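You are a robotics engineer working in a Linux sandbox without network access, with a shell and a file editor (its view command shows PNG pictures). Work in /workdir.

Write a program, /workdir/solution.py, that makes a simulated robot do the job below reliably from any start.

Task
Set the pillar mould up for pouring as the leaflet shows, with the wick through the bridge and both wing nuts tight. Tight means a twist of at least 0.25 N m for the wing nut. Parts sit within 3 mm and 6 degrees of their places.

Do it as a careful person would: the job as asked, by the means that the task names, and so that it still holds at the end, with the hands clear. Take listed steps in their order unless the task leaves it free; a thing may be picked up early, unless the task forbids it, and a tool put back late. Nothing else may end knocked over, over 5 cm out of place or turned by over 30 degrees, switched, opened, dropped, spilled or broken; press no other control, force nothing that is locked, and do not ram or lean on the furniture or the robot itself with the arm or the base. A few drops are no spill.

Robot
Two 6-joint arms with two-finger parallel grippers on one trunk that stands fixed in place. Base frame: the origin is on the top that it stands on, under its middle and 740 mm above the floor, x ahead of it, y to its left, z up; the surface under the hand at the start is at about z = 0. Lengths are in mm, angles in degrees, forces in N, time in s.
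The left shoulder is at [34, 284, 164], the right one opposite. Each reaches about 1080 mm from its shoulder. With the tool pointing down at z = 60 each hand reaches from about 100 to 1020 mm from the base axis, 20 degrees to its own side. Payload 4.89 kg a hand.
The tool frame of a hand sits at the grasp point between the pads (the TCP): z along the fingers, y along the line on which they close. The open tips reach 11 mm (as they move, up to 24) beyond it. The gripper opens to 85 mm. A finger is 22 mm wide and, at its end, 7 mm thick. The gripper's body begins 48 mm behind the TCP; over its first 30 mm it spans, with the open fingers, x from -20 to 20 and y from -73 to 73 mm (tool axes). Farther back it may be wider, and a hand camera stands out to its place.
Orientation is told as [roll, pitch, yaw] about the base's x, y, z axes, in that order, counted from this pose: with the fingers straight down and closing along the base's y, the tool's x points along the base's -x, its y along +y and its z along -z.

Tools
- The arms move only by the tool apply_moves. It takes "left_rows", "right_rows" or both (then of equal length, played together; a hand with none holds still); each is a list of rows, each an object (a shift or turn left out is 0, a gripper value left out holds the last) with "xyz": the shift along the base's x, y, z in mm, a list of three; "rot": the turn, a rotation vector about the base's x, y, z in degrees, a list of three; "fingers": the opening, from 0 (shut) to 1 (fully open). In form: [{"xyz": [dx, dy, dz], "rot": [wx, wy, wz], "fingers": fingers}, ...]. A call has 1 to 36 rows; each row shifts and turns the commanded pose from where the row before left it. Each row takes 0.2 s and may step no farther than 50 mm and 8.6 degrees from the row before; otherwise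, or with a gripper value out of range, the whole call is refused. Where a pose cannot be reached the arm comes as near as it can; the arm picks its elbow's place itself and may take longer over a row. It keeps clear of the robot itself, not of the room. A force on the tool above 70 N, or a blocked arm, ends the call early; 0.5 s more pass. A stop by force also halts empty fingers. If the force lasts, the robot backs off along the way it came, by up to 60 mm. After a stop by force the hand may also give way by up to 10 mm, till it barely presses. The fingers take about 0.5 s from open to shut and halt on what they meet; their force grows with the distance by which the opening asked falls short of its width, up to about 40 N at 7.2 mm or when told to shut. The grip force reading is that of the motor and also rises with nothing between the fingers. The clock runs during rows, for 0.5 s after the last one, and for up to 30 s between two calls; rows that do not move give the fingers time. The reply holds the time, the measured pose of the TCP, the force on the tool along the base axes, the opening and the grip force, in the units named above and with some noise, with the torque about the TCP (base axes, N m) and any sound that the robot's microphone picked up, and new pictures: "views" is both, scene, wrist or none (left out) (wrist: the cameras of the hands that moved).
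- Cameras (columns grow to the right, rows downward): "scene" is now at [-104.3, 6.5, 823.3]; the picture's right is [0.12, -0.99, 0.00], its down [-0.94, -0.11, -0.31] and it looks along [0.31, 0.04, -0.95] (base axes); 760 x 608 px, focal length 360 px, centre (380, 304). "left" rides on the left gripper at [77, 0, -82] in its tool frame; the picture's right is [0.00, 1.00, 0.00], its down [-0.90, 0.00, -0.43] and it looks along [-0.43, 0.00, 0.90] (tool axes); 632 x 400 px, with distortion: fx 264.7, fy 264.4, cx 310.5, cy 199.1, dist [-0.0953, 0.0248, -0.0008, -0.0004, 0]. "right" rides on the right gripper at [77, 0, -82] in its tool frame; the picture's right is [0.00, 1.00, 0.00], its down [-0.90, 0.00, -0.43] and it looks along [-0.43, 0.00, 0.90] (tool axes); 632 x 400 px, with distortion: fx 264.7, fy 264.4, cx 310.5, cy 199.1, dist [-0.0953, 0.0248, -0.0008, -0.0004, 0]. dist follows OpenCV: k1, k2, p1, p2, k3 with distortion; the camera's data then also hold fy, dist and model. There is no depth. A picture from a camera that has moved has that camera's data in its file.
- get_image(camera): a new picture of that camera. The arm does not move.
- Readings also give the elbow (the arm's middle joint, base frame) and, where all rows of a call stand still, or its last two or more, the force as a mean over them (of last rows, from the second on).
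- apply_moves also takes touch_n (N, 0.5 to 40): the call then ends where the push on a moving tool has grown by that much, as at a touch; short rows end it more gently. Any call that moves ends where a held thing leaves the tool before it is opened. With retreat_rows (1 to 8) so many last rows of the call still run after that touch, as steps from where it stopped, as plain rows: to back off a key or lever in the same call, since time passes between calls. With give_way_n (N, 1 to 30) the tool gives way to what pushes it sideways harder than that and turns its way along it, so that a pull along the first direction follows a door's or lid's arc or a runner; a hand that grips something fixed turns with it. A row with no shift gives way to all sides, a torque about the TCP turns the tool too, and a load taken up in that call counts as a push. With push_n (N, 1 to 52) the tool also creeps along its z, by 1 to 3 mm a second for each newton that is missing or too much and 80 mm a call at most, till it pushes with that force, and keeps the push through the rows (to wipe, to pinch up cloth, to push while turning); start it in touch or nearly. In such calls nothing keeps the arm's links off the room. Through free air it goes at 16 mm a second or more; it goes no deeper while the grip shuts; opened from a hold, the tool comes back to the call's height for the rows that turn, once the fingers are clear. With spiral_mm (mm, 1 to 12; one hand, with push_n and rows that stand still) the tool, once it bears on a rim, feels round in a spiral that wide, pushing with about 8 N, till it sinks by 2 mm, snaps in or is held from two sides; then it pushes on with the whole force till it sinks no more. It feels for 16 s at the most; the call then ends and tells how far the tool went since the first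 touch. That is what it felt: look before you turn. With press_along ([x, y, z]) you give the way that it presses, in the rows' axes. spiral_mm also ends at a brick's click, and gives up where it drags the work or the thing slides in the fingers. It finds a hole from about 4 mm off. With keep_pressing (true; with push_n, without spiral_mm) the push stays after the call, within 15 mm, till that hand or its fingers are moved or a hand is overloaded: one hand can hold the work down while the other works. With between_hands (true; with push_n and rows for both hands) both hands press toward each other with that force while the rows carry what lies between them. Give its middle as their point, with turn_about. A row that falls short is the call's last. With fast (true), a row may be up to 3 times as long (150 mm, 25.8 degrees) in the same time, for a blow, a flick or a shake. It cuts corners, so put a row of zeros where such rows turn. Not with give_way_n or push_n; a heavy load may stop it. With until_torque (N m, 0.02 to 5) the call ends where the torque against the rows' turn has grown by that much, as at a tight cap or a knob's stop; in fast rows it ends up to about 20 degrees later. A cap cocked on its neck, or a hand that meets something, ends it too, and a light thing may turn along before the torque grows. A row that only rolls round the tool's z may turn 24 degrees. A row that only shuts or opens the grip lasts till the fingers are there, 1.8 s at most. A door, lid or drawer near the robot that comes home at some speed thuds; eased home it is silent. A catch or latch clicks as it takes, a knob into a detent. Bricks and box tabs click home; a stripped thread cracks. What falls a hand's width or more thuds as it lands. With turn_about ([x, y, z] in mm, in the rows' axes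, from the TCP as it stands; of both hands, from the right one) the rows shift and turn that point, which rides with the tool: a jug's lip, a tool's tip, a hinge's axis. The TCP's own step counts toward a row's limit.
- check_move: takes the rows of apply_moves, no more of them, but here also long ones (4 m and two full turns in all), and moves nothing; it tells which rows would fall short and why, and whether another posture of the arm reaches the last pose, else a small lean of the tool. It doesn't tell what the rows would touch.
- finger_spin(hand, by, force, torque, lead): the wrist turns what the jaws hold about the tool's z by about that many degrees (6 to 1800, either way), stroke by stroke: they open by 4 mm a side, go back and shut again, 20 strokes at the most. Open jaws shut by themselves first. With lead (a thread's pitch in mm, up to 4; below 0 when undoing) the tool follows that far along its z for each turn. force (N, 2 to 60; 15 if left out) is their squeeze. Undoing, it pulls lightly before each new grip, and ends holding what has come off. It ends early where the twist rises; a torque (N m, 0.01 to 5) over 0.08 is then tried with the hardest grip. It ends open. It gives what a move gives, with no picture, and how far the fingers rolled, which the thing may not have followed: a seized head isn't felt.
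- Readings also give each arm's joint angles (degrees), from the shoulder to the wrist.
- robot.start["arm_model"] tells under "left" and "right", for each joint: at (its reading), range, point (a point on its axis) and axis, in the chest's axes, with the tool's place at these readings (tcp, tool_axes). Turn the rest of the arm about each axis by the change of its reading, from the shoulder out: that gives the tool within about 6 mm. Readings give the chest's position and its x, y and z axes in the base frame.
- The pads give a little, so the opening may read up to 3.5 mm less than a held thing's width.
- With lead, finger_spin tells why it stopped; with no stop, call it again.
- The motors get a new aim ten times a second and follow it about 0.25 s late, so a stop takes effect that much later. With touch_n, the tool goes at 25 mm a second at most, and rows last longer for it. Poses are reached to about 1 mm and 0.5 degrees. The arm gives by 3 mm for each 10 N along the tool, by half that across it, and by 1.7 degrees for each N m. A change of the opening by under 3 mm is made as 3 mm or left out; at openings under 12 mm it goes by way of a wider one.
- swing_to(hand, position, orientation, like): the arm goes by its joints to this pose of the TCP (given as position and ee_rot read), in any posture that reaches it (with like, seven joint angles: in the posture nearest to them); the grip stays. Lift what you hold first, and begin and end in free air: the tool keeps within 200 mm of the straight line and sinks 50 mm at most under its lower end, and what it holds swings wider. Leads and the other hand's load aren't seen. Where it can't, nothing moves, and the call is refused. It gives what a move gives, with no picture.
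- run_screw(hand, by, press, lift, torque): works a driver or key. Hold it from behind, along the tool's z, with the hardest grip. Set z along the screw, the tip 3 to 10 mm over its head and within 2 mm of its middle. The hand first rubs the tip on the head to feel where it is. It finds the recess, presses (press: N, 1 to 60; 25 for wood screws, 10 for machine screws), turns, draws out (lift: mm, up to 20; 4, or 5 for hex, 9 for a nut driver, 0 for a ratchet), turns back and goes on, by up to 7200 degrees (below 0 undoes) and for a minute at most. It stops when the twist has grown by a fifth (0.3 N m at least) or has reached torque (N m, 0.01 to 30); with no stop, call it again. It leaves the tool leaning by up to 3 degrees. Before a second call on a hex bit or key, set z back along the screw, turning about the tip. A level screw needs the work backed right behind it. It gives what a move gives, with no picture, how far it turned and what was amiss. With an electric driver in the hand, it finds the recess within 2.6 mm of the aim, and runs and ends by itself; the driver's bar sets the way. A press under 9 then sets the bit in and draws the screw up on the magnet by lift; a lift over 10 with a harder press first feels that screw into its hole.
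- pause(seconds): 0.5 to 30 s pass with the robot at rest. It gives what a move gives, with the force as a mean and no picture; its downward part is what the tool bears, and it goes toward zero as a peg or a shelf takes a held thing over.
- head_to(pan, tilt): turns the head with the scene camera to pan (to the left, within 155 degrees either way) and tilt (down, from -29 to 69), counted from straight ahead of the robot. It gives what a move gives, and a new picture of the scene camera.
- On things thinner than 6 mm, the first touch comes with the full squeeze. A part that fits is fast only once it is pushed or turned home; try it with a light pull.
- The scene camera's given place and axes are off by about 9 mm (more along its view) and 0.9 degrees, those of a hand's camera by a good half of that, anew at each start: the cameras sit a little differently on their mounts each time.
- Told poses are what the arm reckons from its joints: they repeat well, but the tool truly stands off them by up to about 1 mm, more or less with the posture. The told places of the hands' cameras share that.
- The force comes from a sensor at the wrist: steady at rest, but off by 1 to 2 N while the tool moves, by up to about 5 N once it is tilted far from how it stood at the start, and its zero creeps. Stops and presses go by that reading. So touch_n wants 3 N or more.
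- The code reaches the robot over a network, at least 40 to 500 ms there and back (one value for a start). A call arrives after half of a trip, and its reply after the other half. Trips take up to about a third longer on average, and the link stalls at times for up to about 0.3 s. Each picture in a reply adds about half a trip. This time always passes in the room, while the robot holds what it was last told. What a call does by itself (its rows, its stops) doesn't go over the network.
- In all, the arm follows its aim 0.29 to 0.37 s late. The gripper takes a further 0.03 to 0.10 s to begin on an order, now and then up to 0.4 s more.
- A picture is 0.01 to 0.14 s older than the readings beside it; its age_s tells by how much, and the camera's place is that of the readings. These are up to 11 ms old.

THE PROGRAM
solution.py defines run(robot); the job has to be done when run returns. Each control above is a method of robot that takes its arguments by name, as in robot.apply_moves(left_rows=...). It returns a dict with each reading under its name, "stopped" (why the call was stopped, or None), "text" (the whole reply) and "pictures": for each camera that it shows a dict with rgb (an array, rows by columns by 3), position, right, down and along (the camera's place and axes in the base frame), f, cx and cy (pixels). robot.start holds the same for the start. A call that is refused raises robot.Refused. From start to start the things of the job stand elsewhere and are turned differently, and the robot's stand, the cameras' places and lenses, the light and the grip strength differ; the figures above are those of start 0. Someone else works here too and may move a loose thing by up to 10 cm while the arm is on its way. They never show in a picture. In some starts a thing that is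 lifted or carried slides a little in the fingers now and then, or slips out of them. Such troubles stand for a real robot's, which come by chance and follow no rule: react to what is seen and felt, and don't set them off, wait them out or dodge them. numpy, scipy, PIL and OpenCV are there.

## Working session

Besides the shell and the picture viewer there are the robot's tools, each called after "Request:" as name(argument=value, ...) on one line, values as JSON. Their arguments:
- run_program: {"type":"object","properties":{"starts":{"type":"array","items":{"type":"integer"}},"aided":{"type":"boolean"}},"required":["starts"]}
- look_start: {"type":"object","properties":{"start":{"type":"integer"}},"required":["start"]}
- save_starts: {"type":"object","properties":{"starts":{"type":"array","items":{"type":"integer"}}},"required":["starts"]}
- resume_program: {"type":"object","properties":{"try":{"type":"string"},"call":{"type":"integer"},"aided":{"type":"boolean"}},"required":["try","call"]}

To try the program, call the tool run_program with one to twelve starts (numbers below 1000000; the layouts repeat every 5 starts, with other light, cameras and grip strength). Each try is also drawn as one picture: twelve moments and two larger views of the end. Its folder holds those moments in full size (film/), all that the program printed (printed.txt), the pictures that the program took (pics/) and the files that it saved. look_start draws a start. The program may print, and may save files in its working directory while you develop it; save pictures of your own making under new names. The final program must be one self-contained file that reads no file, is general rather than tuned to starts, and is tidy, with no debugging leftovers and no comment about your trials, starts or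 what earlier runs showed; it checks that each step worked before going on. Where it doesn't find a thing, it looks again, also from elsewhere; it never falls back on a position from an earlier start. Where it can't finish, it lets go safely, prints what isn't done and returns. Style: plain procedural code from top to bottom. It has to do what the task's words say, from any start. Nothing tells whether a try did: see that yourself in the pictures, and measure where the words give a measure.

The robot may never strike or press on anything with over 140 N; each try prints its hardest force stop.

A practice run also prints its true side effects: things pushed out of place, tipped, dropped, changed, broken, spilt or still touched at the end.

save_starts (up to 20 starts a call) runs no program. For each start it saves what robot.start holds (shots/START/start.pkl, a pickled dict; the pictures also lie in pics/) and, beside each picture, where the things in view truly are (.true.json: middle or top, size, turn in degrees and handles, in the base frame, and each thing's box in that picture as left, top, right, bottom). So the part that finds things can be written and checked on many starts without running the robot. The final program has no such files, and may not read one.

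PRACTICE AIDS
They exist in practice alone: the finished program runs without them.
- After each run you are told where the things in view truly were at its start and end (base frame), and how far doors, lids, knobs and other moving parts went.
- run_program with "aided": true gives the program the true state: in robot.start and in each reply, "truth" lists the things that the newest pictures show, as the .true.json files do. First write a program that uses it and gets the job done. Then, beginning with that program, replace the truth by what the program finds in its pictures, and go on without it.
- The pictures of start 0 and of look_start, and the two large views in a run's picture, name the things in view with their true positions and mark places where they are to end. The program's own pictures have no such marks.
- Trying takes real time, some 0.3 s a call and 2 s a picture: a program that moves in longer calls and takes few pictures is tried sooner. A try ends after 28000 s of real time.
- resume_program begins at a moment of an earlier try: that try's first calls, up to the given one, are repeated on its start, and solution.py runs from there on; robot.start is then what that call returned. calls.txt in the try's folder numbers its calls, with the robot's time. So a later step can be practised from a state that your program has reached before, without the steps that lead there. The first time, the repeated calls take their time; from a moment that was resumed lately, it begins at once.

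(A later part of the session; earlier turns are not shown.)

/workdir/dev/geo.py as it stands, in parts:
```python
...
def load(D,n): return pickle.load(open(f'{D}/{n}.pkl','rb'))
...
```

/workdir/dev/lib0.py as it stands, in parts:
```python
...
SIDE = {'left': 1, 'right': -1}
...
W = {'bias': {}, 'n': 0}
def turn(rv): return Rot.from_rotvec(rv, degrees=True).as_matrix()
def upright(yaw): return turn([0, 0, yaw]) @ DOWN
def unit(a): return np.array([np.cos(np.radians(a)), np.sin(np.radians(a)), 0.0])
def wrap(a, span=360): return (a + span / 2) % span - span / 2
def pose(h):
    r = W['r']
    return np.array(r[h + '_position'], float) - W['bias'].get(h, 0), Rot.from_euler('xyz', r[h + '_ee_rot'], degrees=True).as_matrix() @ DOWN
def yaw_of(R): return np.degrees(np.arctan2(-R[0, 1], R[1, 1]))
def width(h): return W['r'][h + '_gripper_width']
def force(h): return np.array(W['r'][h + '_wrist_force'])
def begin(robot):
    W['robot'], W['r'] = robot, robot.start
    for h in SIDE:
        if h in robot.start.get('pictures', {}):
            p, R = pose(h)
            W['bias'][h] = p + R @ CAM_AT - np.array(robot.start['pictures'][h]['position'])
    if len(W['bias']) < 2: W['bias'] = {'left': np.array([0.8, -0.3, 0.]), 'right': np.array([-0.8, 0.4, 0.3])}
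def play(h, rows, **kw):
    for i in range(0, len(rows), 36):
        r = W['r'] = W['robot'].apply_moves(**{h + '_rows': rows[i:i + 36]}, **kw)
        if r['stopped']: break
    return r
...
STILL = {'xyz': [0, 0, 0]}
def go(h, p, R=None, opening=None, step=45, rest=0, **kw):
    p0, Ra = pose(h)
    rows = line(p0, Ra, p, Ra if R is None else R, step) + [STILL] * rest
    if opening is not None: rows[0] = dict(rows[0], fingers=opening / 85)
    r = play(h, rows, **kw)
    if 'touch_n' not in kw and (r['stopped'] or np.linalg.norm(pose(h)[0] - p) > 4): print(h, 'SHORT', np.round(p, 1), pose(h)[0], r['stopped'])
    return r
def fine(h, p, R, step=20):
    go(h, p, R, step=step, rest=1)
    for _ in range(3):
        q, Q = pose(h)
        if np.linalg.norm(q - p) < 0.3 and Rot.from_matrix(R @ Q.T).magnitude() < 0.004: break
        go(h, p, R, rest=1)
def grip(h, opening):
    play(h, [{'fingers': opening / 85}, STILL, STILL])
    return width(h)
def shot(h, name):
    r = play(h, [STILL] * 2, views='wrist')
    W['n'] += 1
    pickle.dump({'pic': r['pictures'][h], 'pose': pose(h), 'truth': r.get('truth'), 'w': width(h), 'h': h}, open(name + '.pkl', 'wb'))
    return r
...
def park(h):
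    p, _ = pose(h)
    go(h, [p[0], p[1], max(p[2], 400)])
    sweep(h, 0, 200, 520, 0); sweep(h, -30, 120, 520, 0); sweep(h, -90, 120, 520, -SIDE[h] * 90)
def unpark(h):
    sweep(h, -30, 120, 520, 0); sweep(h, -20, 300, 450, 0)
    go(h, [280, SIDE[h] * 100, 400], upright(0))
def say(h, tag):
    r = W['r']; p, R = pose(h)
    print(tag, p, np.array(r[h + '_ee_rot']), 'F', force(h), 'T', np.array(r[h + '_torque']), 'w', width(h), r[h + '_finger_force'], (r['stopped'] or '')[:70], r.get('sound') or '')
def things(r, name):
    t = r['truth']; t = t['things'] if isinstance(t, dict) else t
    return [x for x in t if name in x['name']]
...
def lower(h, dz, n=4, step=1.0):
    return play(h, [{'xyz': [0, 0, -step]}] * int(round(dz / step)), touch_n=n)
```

```bash
cd /workdir; cat runs/017_start0/printed.txt | sed 's/stopped in row/row/; s/(left hand).*//' | cut -c1-220 | head -50; tail -2 runs/017_start0/calls.txt
```

```text
fork [192.2 -26.  166.4] [ 0.   0.3 88. ] F [-0.2  0.6 -0.1] T [-0.09 -0.02 -0.01] w 10.8 0.0  
touch [192.1 -25.9 164.2] [ 0.   0.3 88. ] F [-0.3  0.6  0.4] T [-0.11 -0.05 -0.02] w 10.8 0.0 row 6 
press [192.1 -25.9 164. ] [ 0.   0.3 88. ] F [-1.8  3.  10.1] T [-0.05 -0.02 -0.01] w 10.8 0.1  
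T0.15 [192.  -27.1 164.1] [-0.1  0.2 65.6] F [-0.5  0.5  0.8] T [-0.07 -0.01  0.07] w 12.0 3.1 row 24 
    [([193.0, -26.0, 139.0], 85.0, 0), ([188.0, 30.0, 71.0], -85.0, 0)] [-0.08, -0.01, 0.07] [-0.28, 0.73, 0.76]
      unloaded [-0.12, -0.13, -0.01]
T0.2 [191.7 -26.9 164.3] [ 0.1  0.2 54.4] F [-0.3 -0.9 -0.2] T [-0.16 -0.15  0.23] w 10.8 6.3 row 16 
    [([193.0, -26.0, 139.0], 72.0, 0), ([188.0, 30.0, 71.0], -85.0, 0)] [-0.08, -0.08, 0.09] [-1.45, 1.0, 0.13]
      unloaded [-0.09, -0.05, -0.01]
T0.25 [191.7 -26.8 164.3] [ 0.1  0.2 52. ] F [-0.4  0.7 -0.2] T [-0.11 -0.05  0.15] w 12.0 8.0 row 8 
    [([193.0, -26.0, 139.0], 71.0, 0), ([188.0, 30.0, 71.0], -85.0, 0)] [-0.13, -0.03, 0.14] [-0.54, 0.68, -0.07]
      unloaded [-0.17, -0.06, 0.05]
T0.3 [191.7 -26.6 163.9] [ 0.2  0.2 50.1] F [-0.2  0.5 -0.5] T [-0.08 -0.02 -0.01] w 10.8 2.0 row 8 
    [([193.0, -26.0, 139.0], 59.0, 0), ([188.0, 30.0, 71.0], -85.0, 0)] [-0.11, -0.02, -0.01] [-0.28, 0.69, -0.59]
      unloaded [-0.07, -0.04, -0.02]
T0.35 [191.7 -26.6 163.8] [ 0.2  0.2 38.2] F [-1.   1.3 -0.5] T [-0.19 -0.1   0.37] w 12.0 16.5 row 19 
    [([193.0, -26.0, 139.0], 48.0, 0), ([188.0, 30.0, 71.0], -85.0, 0)] [-0.2, -0.09, -0.01] [-0.77, 0.97, 0.12]
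      unloaded [-0.14, -0.09, -0.03]
T0.4 [191.6 -26.6 163.8] [ 0.2  0.2 27.1] F [-0.3  0.8  0.2] T [-0.11 -0.04  0.37] w 12.7 17.3 row 18 
    [([193.0, -26.0, 139.0], 48.0, 0), ([188.0, 30.0, 71.0], -85.0, 0)] [-0.01, -0.12, 0.4] [-0.46, 0.72, 0.48]
      unloaded [-0.14, -0.09, 0.0]
T0.5 [191.6 -26.4 163.9] [ 0.2  0.2 25.6] F [-0.8  1.  -0.2] T [-0.15 -0.08  0.4 ] w 12.7 19.1 row 9 
    [([193.0, -26.0, 139.0], 47.0, 0), ([188.0, 30.0, 71.0], -85.0, 0)] [-0.09, -0.19, 0.41] [-0.97, 0.86, -0.06]
      unloaded [-0.24, -0.11, 0.0]
T0.6 [191.7 -26.3 163.8] [ 0.1  0.2 25.2] F [-1.2  0.8 -0.1] T [-0.12 -0.17  0.4 ] w 12.7 18.5 row 7 
    [([193.0, -26.0, 139.0], 47.0, 0), ([188.0, 30.0, 71.0], -85.0, 0)] [-0.23, -0.08, 0.42] [-0.99, 0.84, 0.07]
      unloaded [-0.19, -0.12, -0.01]
undo T0.2 [191.6 -26.4 163.9] [ 0.2  0.2 68.5] F [-0.6  0.9 -0.3] T [-0.14 -0.12 -0.4 ] w 12.7 17.3 row 29 
    [([193.0, -26.0, 139.0], 47.0, 0), ([188.0, 30.0, 71.0], -85.0, 0)] [-0.11, -0.09, -0.4] [-0.52, 0.95, 0.14]
      unloaded [-0.15, -0.08, -0.02]
undo T0.3 [191.7 -26.5 163.9] [ 0.1  0.2 81. ] F [-0.5  1.2  0. ] T [-0.18 -0.1  -0.38] w 12.7 16.8 row 13 
    [([193.0, -26.0, 139.0], 79.0, 0), ([188.0, 30.0, 71.0], -85.0, 0)] [-0.15, -0.09, -0.02] [-0.49, 0.9, 0.26]
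      unloaded [-0.16, -0.1, -0.02]
undo T0.4 [198.4 -22.8 165.5] [  2.1   0.7 120.9] F [-5.8 -5.   2.2] T [-0.24  0.02 -0.03] w 12.0 4.2  
    [([196.0, -26.0, 140.0], 119.0, 1), ([189.0, 29.0, 71.0], -84.0, 1)] [-0.25, 0.04, -0.01] [-5.74, -4.85, 2.19]
      unloaded [-0.16, -0.04, 0.04]
415 707.3 s apply_moves
416 708.7 s apply_moves
```

```bash
cd /workdir; cat > dev/a8.py <<'EOF'

def run(robot):
    begin(robot)
    h = 'left'
    z = W['r']['left_torque'][2]
    play(h, [{'rot': [0, 0, -4]}] * 9); say(h, 'catch')
    play(h, [{'xyz': [0, 0, -1]}] * 4 + [STILL]); say(h, 'press')
    for k in range(16):
        r = play(h, [{'rot': [0, 0, -2.5]}] * 2); a = r['left_torque'][2]
        r = play(h, [STILL] * 4); b = r['left_torque'][2]
        r = play(h, [STILL] * 4, views='wrist')
        print(k, pose(h)[0], r['left_ee_rot'][2], a, b, r['left_torque'][2], r['left_mean force'], width(h), [(t['centre'], t['yaw']) for t in things(r, 'nut')[:1] + things(r, 'stand')], r.get('sound'))
    print(r.keys())
EOF
cat dev/lib0.py dev/a8.py > solution.py
```

```text
(no output)
```

Request:
resume_program(try="016_start0", call=374, aided=true)

```text
start 0: the program ran to its end; ended at 693 s after 50 calls; force stops 0; side effects: mould nut is still touched; picture: runs/018_start0/film.png
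truly, at the start (base frame, mm): mould stand middle [188.0, 30.0, 71.0], turned -85.0 degrees; pink mould seal middle [113.0, 287.0, 23.0], turned -86.0 degrees; long wick middle [119.0, 203.0, 66.0], turned -86.0 degrees; mould shell middle [208.0, 300.0, 57.0], turned -86.0 degrees; mould shell middle [215.0, 212.0, 57.0], turned -86.0 degrees; orange clamp band middle [103.0, -167.0, 20.0], turned -83.0 degrees; blue pouring collar middle [113.0, -259.0, 23.0], turned -83.0 degrees; wick bridge middle [193.0, -203.0, 24.0], turned -83.0 degrees; wing nut middle [32.0, -182.0, 22.0], turned -83.0 degrees; wing nut middle [41.0, -261.0, 22.0], turned -83.0 degrees; pillar mould leaflet middle [441.0, 61.0, 133.0], turned -101.0 degrees
truly, at the end (base frame, mm): mould stand middle [221.0, 24.0, 71.0], turned -120.0 degrees; long wick middle [221.0, 24.0, 85.0], turned -157.0 degrees; mould shell middle [210.0, 30.0, 62.0], turned 59.0 degrees; mould shell middle [233.0, 16.0, 62.0], turned -121.0 degrees; orange clamp band middle [222.0, 23.0, 69.0], turned -107.0 degrees; blue pouring collar middle [222.0, 23.0, 110.0], turned -108.0 degrees; wick bridge middle [222.0, 24.0, 125.0], turned -120.0 degrees; wing nut middle [193.0, -25.0, 139.0], turned -2.0 degrees; wing nut middle [41.0, -261.0, 22.0], turned -83.0 degrees; collar board middle [116.0, -212.0, 11.0], turned -83.0 degrees; pillar mould leaflet middle [441.0, 61.0, 133.0], turned -101.0 degrees; shell board middle [167.0, 253.0, 7.0], turned -86.0 degrees
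-25.9 157.5] 40.6 0.42 0.17 0.19 [-2.17, 3.25, 10.38] 14.8 [([193.0, -26.0, 139.0], 65.0), ([188.0, 30.0, 71.0], -85.0)] None
2 [192.2 -25.9 157.5] 36.0 0.52 0.21 0.15 [-1.79, 2.77, 10.2] 15.3 [([193.0, -26.0, 139.0], 61.0), ([188.0, 30.0, 71.0], -85.0)] None
3 [192.2 -25.9 157.4] 31.0 0.6 0.27 0.29 [-2.06, 2.92, 9.89] 15.3 [([193.0, -26.0, 139.0], 57.0), ([188.0, 30.0, 71.0], -85.0)] None
4 [192.2 -25.9 157.4] 26.3 0.71 0.51 0.4 [-2.14, 2.76, 10.1] 15.3 [([193.0, -26.0, 139.0], 53.0), ([188.0, 30.0, 71.0], -85.0)] None
5 [192.2 -25.9 157.3] 21.4 0.8 0.61 0.5 [-2.11, 3.17, 9.93] 15.3 [([193.0, -26.0, 139.0], 48.0), ([188.0, 30.0, 71.0], -85.0)] None
6 [192.3 -25.9 157.1] 16.5 0.88 0.73 0.6 [-2.15, 3.27, 10.02] 15.5 [([193.0, -26.0, 139.0], 44.0), ([188.0, 30.0, 71.0], -85.0)] None
7 [192.1 -25.8 157.1] 11.4 1.04 0.8 0.76 [-2.4, 1.25, 7.85] 15.5 [([193.0, -26.0, 139.0], 39.0), ([189.0, 30.0, 71.0], -86.0)] None
8 [191.6 -25.8 156.9] 6.5 0.95 0.71 0.58 [-3.31, 2.45, 8.75] 15.5 [([192.0, -26.0, 139.0], 34.0), ([190.0, 30.0, 71.0], -88.0)] None
9 [191.7 -24.8 156.6] 1.6 0.66 0.66 0.59 [-2.44, 5.48, 9.64] 15.3 [([192.0, -25.0, 139.0], 29.0), ([195.0, 31.0, 71.0], -93.0)] None
10 [192.1 -24.4 156.5] -3.8 0.65 0.51 0.5 [-2.38, 9.27, 10.56] 15.3 [([193.0, -25.0, 139.0], 23.0), ([200.0, 31.0, 71.0], -97.0)] None
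11 [192.1 -24.4 156.6] -8.8 0.59 0.45 0.41 [-2.7, 10.27, 10.66] 15.3 [([193.0, -24.0, 139.0], 18.0), ([204.0, 30.0, 71.0], -102.0)] None
12 [192.5 -24.4 156.6] -13.7 0.54 0.42 0.44 [-2.11, 10.01, 10.84] 15.3 [([193.0, -25.0, 139.0], 13.0), ([209.0, 29.0, 71.0], -106.0)] None
13 [192.6 -25.  156.3] -18.5 0.62 0.44 0.36 [0.46, 5.36, 9.1] 15.3 [([193.0, -25.0, 139.0], 8.0), ([213.0, 27.0, 71.0], -111.0)] None
14 [192.8 -24.9 156.1] -23.7 0.63 0.36 0.43 [0.39, 4.75, 7.1] 15.3 [([193.0, -25.0, 139.0], 3.0), ([218.0, 25.0, 71.0], -116.0)] None
15 [192.7 -24.8 155.9] -28.7 0.65 0.57 0.54 [-1.53, 6.49, 7.28] 15.3 [([193.0, -25.0, 139.0], -2.0), ([221.0, 24.0, 71.0], -120.0)] None
dict_keys(['stopped', 'text', 't', 'left_position', 'left_ee_rot', 'left_wrist_force', 'left_mean force', 'left_torque', 'left_gripper_width', 'left_finger_force', 'left_joint angles', 'left_elbow', 'right_position', 'right_ee_rot', 'right_wrist_force', 'right_mean force', 'right_torque', 'right_gripper_width', 'right_finger_force', 'right_joint angles', 'right_elbow', "left joints allow a turn about the tool's z of", 'chest position', 'chest axes', 'head pan, tilt', 'truth', 'pictures'])
```

```bash
cd /workdir; cat runs/018_start0/printed.txt | sed 's/stopped in row/row/; s/(left hand).*//' | cut -c1-220 | head -12
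```

```text
catch [192.2 -25.9 157.6] [ 0.   0.3 51. ] F [-0.9  0.2  0.3] T [-0.1  -0.15  0.24] w 14.8 39.2  
press [192.2 -25.9 157.6] [-0.1  0.3 50.7] F [-2.3  3.1 10.8] T [-0.04 -0.05  0.1 ] w 14.8 39.7  
0 [192.2 -25.9 157.5] 45.7 0.35 0.2 0.12 [-2.01, 3.47, 10.09] 14.8 [([193.0, -26.0, 139.0], 70.0), ([188.0, 30.0, 71.0], -85.0)] None
1 [192.2 -25.9 157.5] 40.6 0.42 0.17 0.19 [-2.17, 3.25, 10.38] 14.8 [([193.0, -26.0, 139.0], 65.0), ([188.0, 30.0, 71.0], -85.0)] None
2 [192.2 -25.9 157.5] 36.0 0.52 0.21 0.15 [-1.79, 2.77, 10.2] 15.3 [([193.0, -26.0, 139.0], 61.0), ([188.0, 30.0, 71.0], -85.0)] None
3 [192.2 -25.9 157.4] 31.0 0.6 0.27 0.29 [-2.06, 2.92, 9.89] 15.3 [([193.0, -26.0, 139.0], 57.0), ([188.0, 30.0, 71.0], -85.0)] None
4 [192.2 -25.9 157.4] 26.3 0.71 0.51 0.4 [-2.14, 2.76, 10.1] 15.3 [([193.0, -26.0, 139.0], 53.0), ([188.0, 30.0, 71.0], -85.0)] None
5 [192.2 -25.9 157.3] 21.4 0.8 0.61 0.5 [-2.11, 3.17, 9.93] 15.3 [([193.0, -26.0, 139.0], 48.0), ([188.0, 30.0, 71.0], -85.0)] None
6 [192.3 -25.9 157.1] 16.5 0.88 0.73 0.6 [-2.15, 3.27, 10.02] 15.5 [([193.0, -26.0, 139.0], 44.0), ([188.0, 30.0, 71.0], -85.0)] None
7 [192.1 -25.8 157.1] 11.4 1.04 0.8 0.76 [-2.4, 1.25, 7.85] 15.5 [([193.0, -26.0, 139.0], 39.0), ([189.0, 30.0, 71.0], -86.0)] None
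8 [191.6 -25.8 156.9] 6.5 0.95 0.71 0.58 [-3.31, 2.45, 8.75] 15.5 [([192.0, -26.0, 139.0], 34.0), ([190.0, 30.0, 71.0], -88.0)] None
9 [191.7 -24.8 156.6] 1.6 0.66 0.66 0.59 [-2.44, 5.48, 9.64] 15.3 [([192.0, -25.0, 139.0], 29.0), ([195.0, 31.0, 71.0], -93.0)] None
```

```bash
cd /workdir; python - <<'EOF'
import json,glob
for s in range(20):
    t=json.load(open(f'shots/{s}/pics/000_scene.true.json'))['things']
    print(s,[ (x['name'][:9],x['centre'],x['yaw'],x['size']) for x in t if x['name'] in('mould stand','pink mould seal')])
EOF
cat > dev/a9.py <<'EOF'

FULL = {'stand': 'mould stand', 'seal': 'pink mould seal', 'wick': 'long wick', 'shell': 'mould shell', 'band': 'orange clamp', 'collar': 'blue pouring', 'bridge': 'wick bridge', 'nut': 'wing nut'}
SEEN = {}
def snap(h, tag):
    r = shot(h, '%03d_%s' % (W['n'], tag))
    for k, n in FULL.items():
        ts = things(r, n)
        if ts: SEEN[k] = ts
    return r
def where(kind, t):
    p = np.array(t['centre'][:2] + [t['foot_top_z'][0]]); a = t['yaw']
    if kind == 'shell': a += 90; p = p - 13.65 * unit(a)
    return p, a
def nearest(kind, p):
    return min(SEEN[kind], key=lambda t: np.linalg.norm(np.array(t['centre'][:2]) - p[:2]))
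def reach(h, p, R):
    q, Q = pose(h); rows = []
    for a, A in (([q[0], q[1], 280], Q), ([p[0], p[1], 280], R), (p, R)):
        rv = Rot.from_matrix(A @ Q.T).as_rotvec(degrees=True)
        rows.append({'xyz': (np.array(a) - q).tolist(), 'rot': rv.tolist()}); q, Q = np.array(a, float), A
    return 'every row' in W['robot'].check_move(**{h + '_rows': rows})['text']
def hop(h, p, R, opening=None, z=280):
    q, Q = pose(h)
    if q[2] < z - 3 and np.linalg.norm((q - p)[:2]) > 5: go(h, [q[0], q[1], z], Q)
    y0, y1 = yaw_of(Q), yaw_of(R)
    if abs(y1 - y0) > 170: go(h, [(p[0] + q[0]) / 2, (p[1] + q[1]) / 2, z], upright((y0 + y1) / 2))
    go(h, [p[0], p[1], z], R, opening)
    go(h, p, R)
GRASP = {'seal': (36, 58, 38), 'wick': (117, 30, 0), 'shell': (106, 24, 0), 'band': (30, 74, 52), 'collar': (26, 74, 52), 'bridge': (25.5, 40, 0), 'nut': (26.5, 36, 0)}
SEAT = {'seal': (14, 24.5), 'wick': (31, 35), 'shell': (17, 35), 'band': (61, 107), 'collar': (99, 107), 'bridge': (121, 142), 'nut': (136, 142)}
def inhand(h, kind, tag):
    p, R = pose(h); t = nearest(kind, p); q, a = where(kind, t)
    d = R.T @ (q - p); print('  ', tag, d, 'yaw', round(wrap(a - yaw_of(R)), 1), 'tilt', t['tilt'], 'w', width(h), 'z', round(p[2]))
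    return d, t
def loose(kind):
    c = where('stand', SEEN['stand'][0])[0]
    ts = [t for t in SEEN[kind] if np.linalg.norm(np.array(t['centre'][:2]) - c[:2]) > 65]
    return min(ts, key=lambda t: abs(t['centre'][1]))
def pick(h, kind):
    zg, wo, wc = GRASP[kind]; s = SIDE[h]
    t = loose(kind)
    for _ in range(5):
        p, a = where(kind, t)
        if t['tilt'] > 10: print('NOT UPRIGHT', t); return None
        g = p + [0, 0, zg] + (22 * unit(a) if kind == 'shell' else 0)
        if kind == 'shell': ys = [wrap(a + 90 + s * 90, 180) - s * 90]
        elif kind in ('bridge', 'nut'): ys = [wrap(a + s * 90, 180) - s * 90]
        else: ys = [-s * y for y in ((125, 105, 90) if kind == 'seal' else (90, 110, 60))]
        R = None
        for lean in (0, 5, -5, 10, -10):
            for y in ys:
                A = upright(y) @ turn([0, lean, 0])
                if R is None and reach(h, g, A): R = A; print(kind, p, a, 'yaw', y, 'lean', lean)
        if R is None: print('NO REACH', kind, p); return None
        moved = False
        hop(h, g + [0, 0, 100], R, wo)
        for dz, tag in ((100, 'far'), (35, 'near'), (0, 'at')):
            if dz == 0: fine(h, g, R)
            elif dz < 100: go(h, g + [0, 0, dz], R)
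            snap(h, kind + '_' + tag); t = nearest(kind, p)
            if np.linalg.norm(where(kind, t)[0] - p) > 2.5: print('MOVED', kind, tag, p, '->', t); moved = True; break
        if moved: go(h, g + [0, 0, 100], R); continue
        grip(h, wc); snap(h, kind + '_grip'); d0, _ = inhand(h, kind, 'grip')
        go(h, g + [0, 0, 30], R, step=15)
        if W['r']['stopped']: print('STOP', W['r']['text'][:200])
        snap(h, kind + '_up'); d, t = inhand(h, kind, 'up')
        if abs(d[2] - d0[2]) > 15: print('LOST at lift', kind, t); grip(h, wo); go(h, g + [0, 0, 100], R); continue
        return R, d
def place(h, kind, k, R0):
    zs, ze = SEAT[kind]; zg, wo, wc = GRASP[kind]; s = SIDE[h]
    lean = upright(yaw_of(R0)).T @ R0
    for _ in range(4):
        C, sy = where('stand', SEEN['stand'][0]); sy = wrap(sy + 90, 180) - 90
        P = C.copy(); v = np.zeros(3)
        if kind in ('seal', 'wick'): y = sy + 138
        elif kind == 'shell': v = unit(sy + 90 + 180 * k); y = sy + 180 - 180 * k; P += 22 * v
        elif kind == 'nut': P += (56 - 112 * k) * unit(sy); y = sy + 180
        else: y = sy
        R = upright(y) @ lean
        hop(h, P + 3 * v + [0, 0, 155 + zg], R)
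        if W['r']['stopped']: print('STOP', W['r']['text'][:200])
        snap(h, kind + '_hover'); d, t = inhand(h, kind, 'hover')
        if abs(d[2] - zg) > 15 or np.linalg.norm(d[:2]) > 35: print('LOST on the way', kind, t); grip(h, wo); return False
        if np.linalg.norm(where('stand', SEEN['stand'][0])[0] - C) < 2.5: break
        print('STAND MOVED', C, SEEN['stand'][0])
    if ze < 100: go(h, P + 3 * v + [0, 0, ze + zg + 35], R, step=25); snap(h, kind + '_mid')
    fine(h, P + 3 * v + [0, 0, ze + zg + 6], R); snap(h, kind + '_over'); d, t = inhand(h, kind, 'over')
    q = where(kind, t)[0]; e = (P - 22 * v + 3 * v - q) * [1, 1, 0]
    if np.linalg.norm(e) > 1.0: print('correct', e); P = P + e; fine(h, P + 3 * v + [0, 0, ze + zg + 6], R)
    if kind == 'shell':
        lower(h, 11); go(h, P - 0.3 * v + [0, 0, pose(h)[0][2]], R, step=1, rest=1)
    end = 92.5 if kind == 'band' else zs + zg - 4
    for n in (4, 8, 12):
        for _ in range(2):
            dz = min(36, pose(h)[0][2] - end)
            if dz > 0.6: lower(h, dz, n)
            if W['r']['stopped']: break
        print('   down', n, round(pose(h)[0][2] - zs - zg, 1), force(h), (W['r']['stopped'] or '')[:60])
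        if pose(h)[0][2] < zs + zg + 2.5: break
    snap(h, kind + '_down'); inhand(h, kind, 'down')
    grip(h, {'shell': 9.5, 'wick': 20, 'nut': 46}.get(kind, wo))
    if kind == 'nut': screw(h, P, y)
    p = pose(h)[0]
    go(h, p + [0, 0, 15], step=5); go(h, [p[0], p[1], 200], step=25); snap(h, kind + '_done')
    t = nearest(kind, P); print('DONE', kind, t['centre'], t['yaw'], t['tilt'], t['foot_top_z'], 'stand', SEEN['stand'][0]['centre'], SEEN['stand'][0]['yaw'])
    return True
def screw(h, P, y):
    for k in range(16):
        z = max(162.5 - 0.625 * k, 157.0)
        fine(h, np.array([P[0], P[1], z]), upright(y)) if k in (0, 9) else None
        play(h, [{'fingers': 0}, {'xyz': [0, 0, -1 if k == 0 else 0]}])
        r = play(h, [{'xyz': [0, 0, -0.625 / 12 * (k < 9)], 'rot': [0, 0, -15]}] * 12, until_torque=0.2)
        if r['stopped']: break
        play(h, [{'fingers': 46 / 85}] + [{'rot': [0, 0, 22.5]}] * 8)
        if k in (0, 5): snap(h, 'nut_turn')
    say(h, 'seat k=%d' % k)
    pushed = False; ts = []
    for j in range(30):
        r = play(h, [{'rot': [0, 0, -2]}] * 2); ts.append(r['left_torque'][2])
        if ts[-1] > 0.2 and not pushed: play(h, [{'xyz': [0, 0, -1]}] * 4); pushed = True
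        if ts[-1] > 0.62: break
    print('torques', ts, 'rest', play(h, [STILL] * 6)['left_torque'][2])
    play(h, [{'rot': [0, 0, 3]}] * 2 + [{'xyz': [0, 0, 4]}]); grip(h, 46)
def calibrate(h):
    s = SIDE[h]
    go(h, [280, s * 100, 400], upright(0), 85)
    go(h, [230, 0, 290], upright(0)); snap(h, 'survey')
    C, _ = where('stand', SEEN['stand'][0])
    for d, yaw, tilt in (((20, 0, 200), 0, 0), ((20, 40, 190), 50, 0), ((10, -70, 200), 0, 0), ((0, 0, 190), 0, 18), ((30, -50, 240), -45, 0), ((0, -10, 190), -90, 0)):
        go(h, C + np.array(d) * [1, s, 1], upright(s * yaw) @ turn([0, tilt, 0])); snap(h, 'cal')
    go(h, pose(h)[0] * [1, 1, 0] + [0, 0, 290])
    for p, yaw in (((150, 230, 290), 90), ((240, 270, 270), 70)):
        go(h, np.array(p) * [1, -s, 1], upright(-s * yaw)); snap(h, 'survey')
def run(robot):
    begin(robot)
    for h in SIDE:
        p, _ = pose(h); go(h, [p[0], p[1], 400])
    park('left')
    for h, parts in (('right', ('seal', 'wick', 'shell', 'shell')), ('left', ('band', 'collar', 'bridge', 'nut', 'nut'))):
        calibrate(h)
        for i, kind in enumerate(parts):
            for attempt in range(3):
                if i or attempt: hop(h, np.array([150, -SIDE[h] * 230, 290]), upright(-SIDE[h] * 90), 85); snap(h, 'survey')
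                g = pick(h, kind)
                if g is None: return
                if place(h, kind, parts[:i].count(kind), g[0]): break
        go(h, pose(h)[0] * [1, 1, 0] + [0, 0, 260], opening=85)
        C, _ = where('stand', SEEN['stand'][0])
        for yaw in (-45, 45): go(h, C + [0, 0, 220], upright(yaw)); snap(h, 'check')
        go(h, [280, SIDE[h] * 100, 400], upright(0), 85)
        if h == 'right': park('right'); unpark('left')
EOF
cat dev/lib0.py dev/a9.py > solution.py; python -c "import solution"
```

```text
0 [('mould sta', [188.0, 30.0, 71.0], -85.0, [156.0, 92.0, 142.0]), ('pink moul', [113.0, 287.0, 23.0], -86.0, [55.0, 55.0, 21.0])]
1 [('mould sta', [201.0, 7.0, 71.0], -57.0, [156.0, 92.0, 142.0]), ('pink moul', [175.0, 294.0, 23.0], -110.0, [55.0, 55.0, 21.0])]
2 [('mould sta', [148.0, 25.0, 71.0], -90.0, [156.0, 92.0, 142.0]), ('pink moul', [89.0, 267.0, 23.0], -81.0, [55.0, 55.0, 21.0])]
3 [('mould sta', [152.0, 19.0, 71.0], -88.0, [156.0, 92.0, 142.0]), ('pink moul', [162.0, 298.0, 23.0], -100.0, [55.0, 55.0, 21.0])]
4 [('mould sta', [143.0, 19.0, 71.0], -90.0, [156.0, 92.0, 142.0]), ('pink moul', [151.0, 292.0, 23.0], -103.0, [55.0, 55.0, 21.0])]
5 [('mould sta', [188.0, 30.0, 71.0], -85.0, [156.0, 92.0, 142.0])]
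6 [('mould sta', [201.0, 7.0, 71.0], -57.0, [156.0, 92.0, 142.0]), ('pink moul', [175.0, 294.0, 23.0], -110.0, [55.0, 55.0, 21.0])]
7 [('mould sta', [148.0, 25.0, 71.0], -90.0, [156.0, 92.0, 142.0]), ('pink moul', [89.0, 267.0, 23.0], -81.0, [55.0, 55.0, 21.0])]
8 [('mould sta', [152.0, 19.0, 71.0], -88.0, [156.0, 92.0, 142.0]), ('pink moul', [162.0, 298.0, 23.0], -100.0, [55.0, 55.0, 21.0])]
9 [('mould sta', [143.0, 19.0, 71.0], -90.0, [156.0, 92.0, 142.0]), ('pink moul', [151.0, 292.0, 23.0], -103.0, [55.0, 55.0, 21.0])]
10 [('mould sta', [188.0, 30.0, 71.0], -85.0, [156.0, 92.0, 142.0]), ('pink moul', [113.0, 287.0, 23.0], -86.0, [55.0, 55.0, 21.0])]
11 [('mould sta', [201.0, 7.0, 71.0], -57.0, [156.0, 92.0, 142.0]), ('pink moul', [175.0, 294.0, 23.0], -110.0, [55.0, 55.0, 21.0])]
12 [('mould sta', [148.0, 25.0, 71.0], -90.0, [156.0, 92.0, 142.0]), ('pink moul', [89.0, 267.0, 23.0], -81.0, [55.0, 55.0, 21.0])]
13 [('mould sta', [152.0, 19.0, 71.0], -88.0, [156.0, 92.0, 142.0]), ('pink moul', [162.0, 298.0, 23.0], -100.0, [55.0, 55.0, 21.0])]
14 [('mould sta', [143.0, 19.0, 71.0], -90.0, [156.0, 92.0, 142.0]), ('pink moul', [151.0, 292.0, 23.0], -103.0, [55.0, 55.0, 21.0])]
15 [('mould sta', [188.0, 30.0, 71.0], -85.0, [156.0, 92.0, 142.0]), ('pink moul', [113.0, 287.0, 23.0], -86.0, [55.0, 55.0, 21.0])]
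16 [('mould sta', [201.0, 7.0, 71.0], -57.0, [156.0, 92.0, 142.0]), ('pink moul', [175.0, 294.0, 23.0], -110.0, [55.0, 55.0, 21.0])]
17 [('mould sta', [148.0, 25.0, 71.0], -90.0, [156.0, 92.0, 142.0]), ('pink moul', [89.0, 267.0, 23.0], -81.0, [55.0, 55.0, 21.0])]
18 [('mould sta', [152.0, 19.0, 71.0], -88.0, [156.0, 92.0, 142.0]), ('pink moul', [162.0, 298.0, 23.0], -100.0, [55.0, 55.0, 21.0])]
19 [('mould sta', [143.0, 19.0, 71.0], -90.0, [156.0, 92.0, 142.0]), ('pink moul', [151.0, 292.0, 23.0], -103.0, [55.0, 55.0, 21.0])]
```

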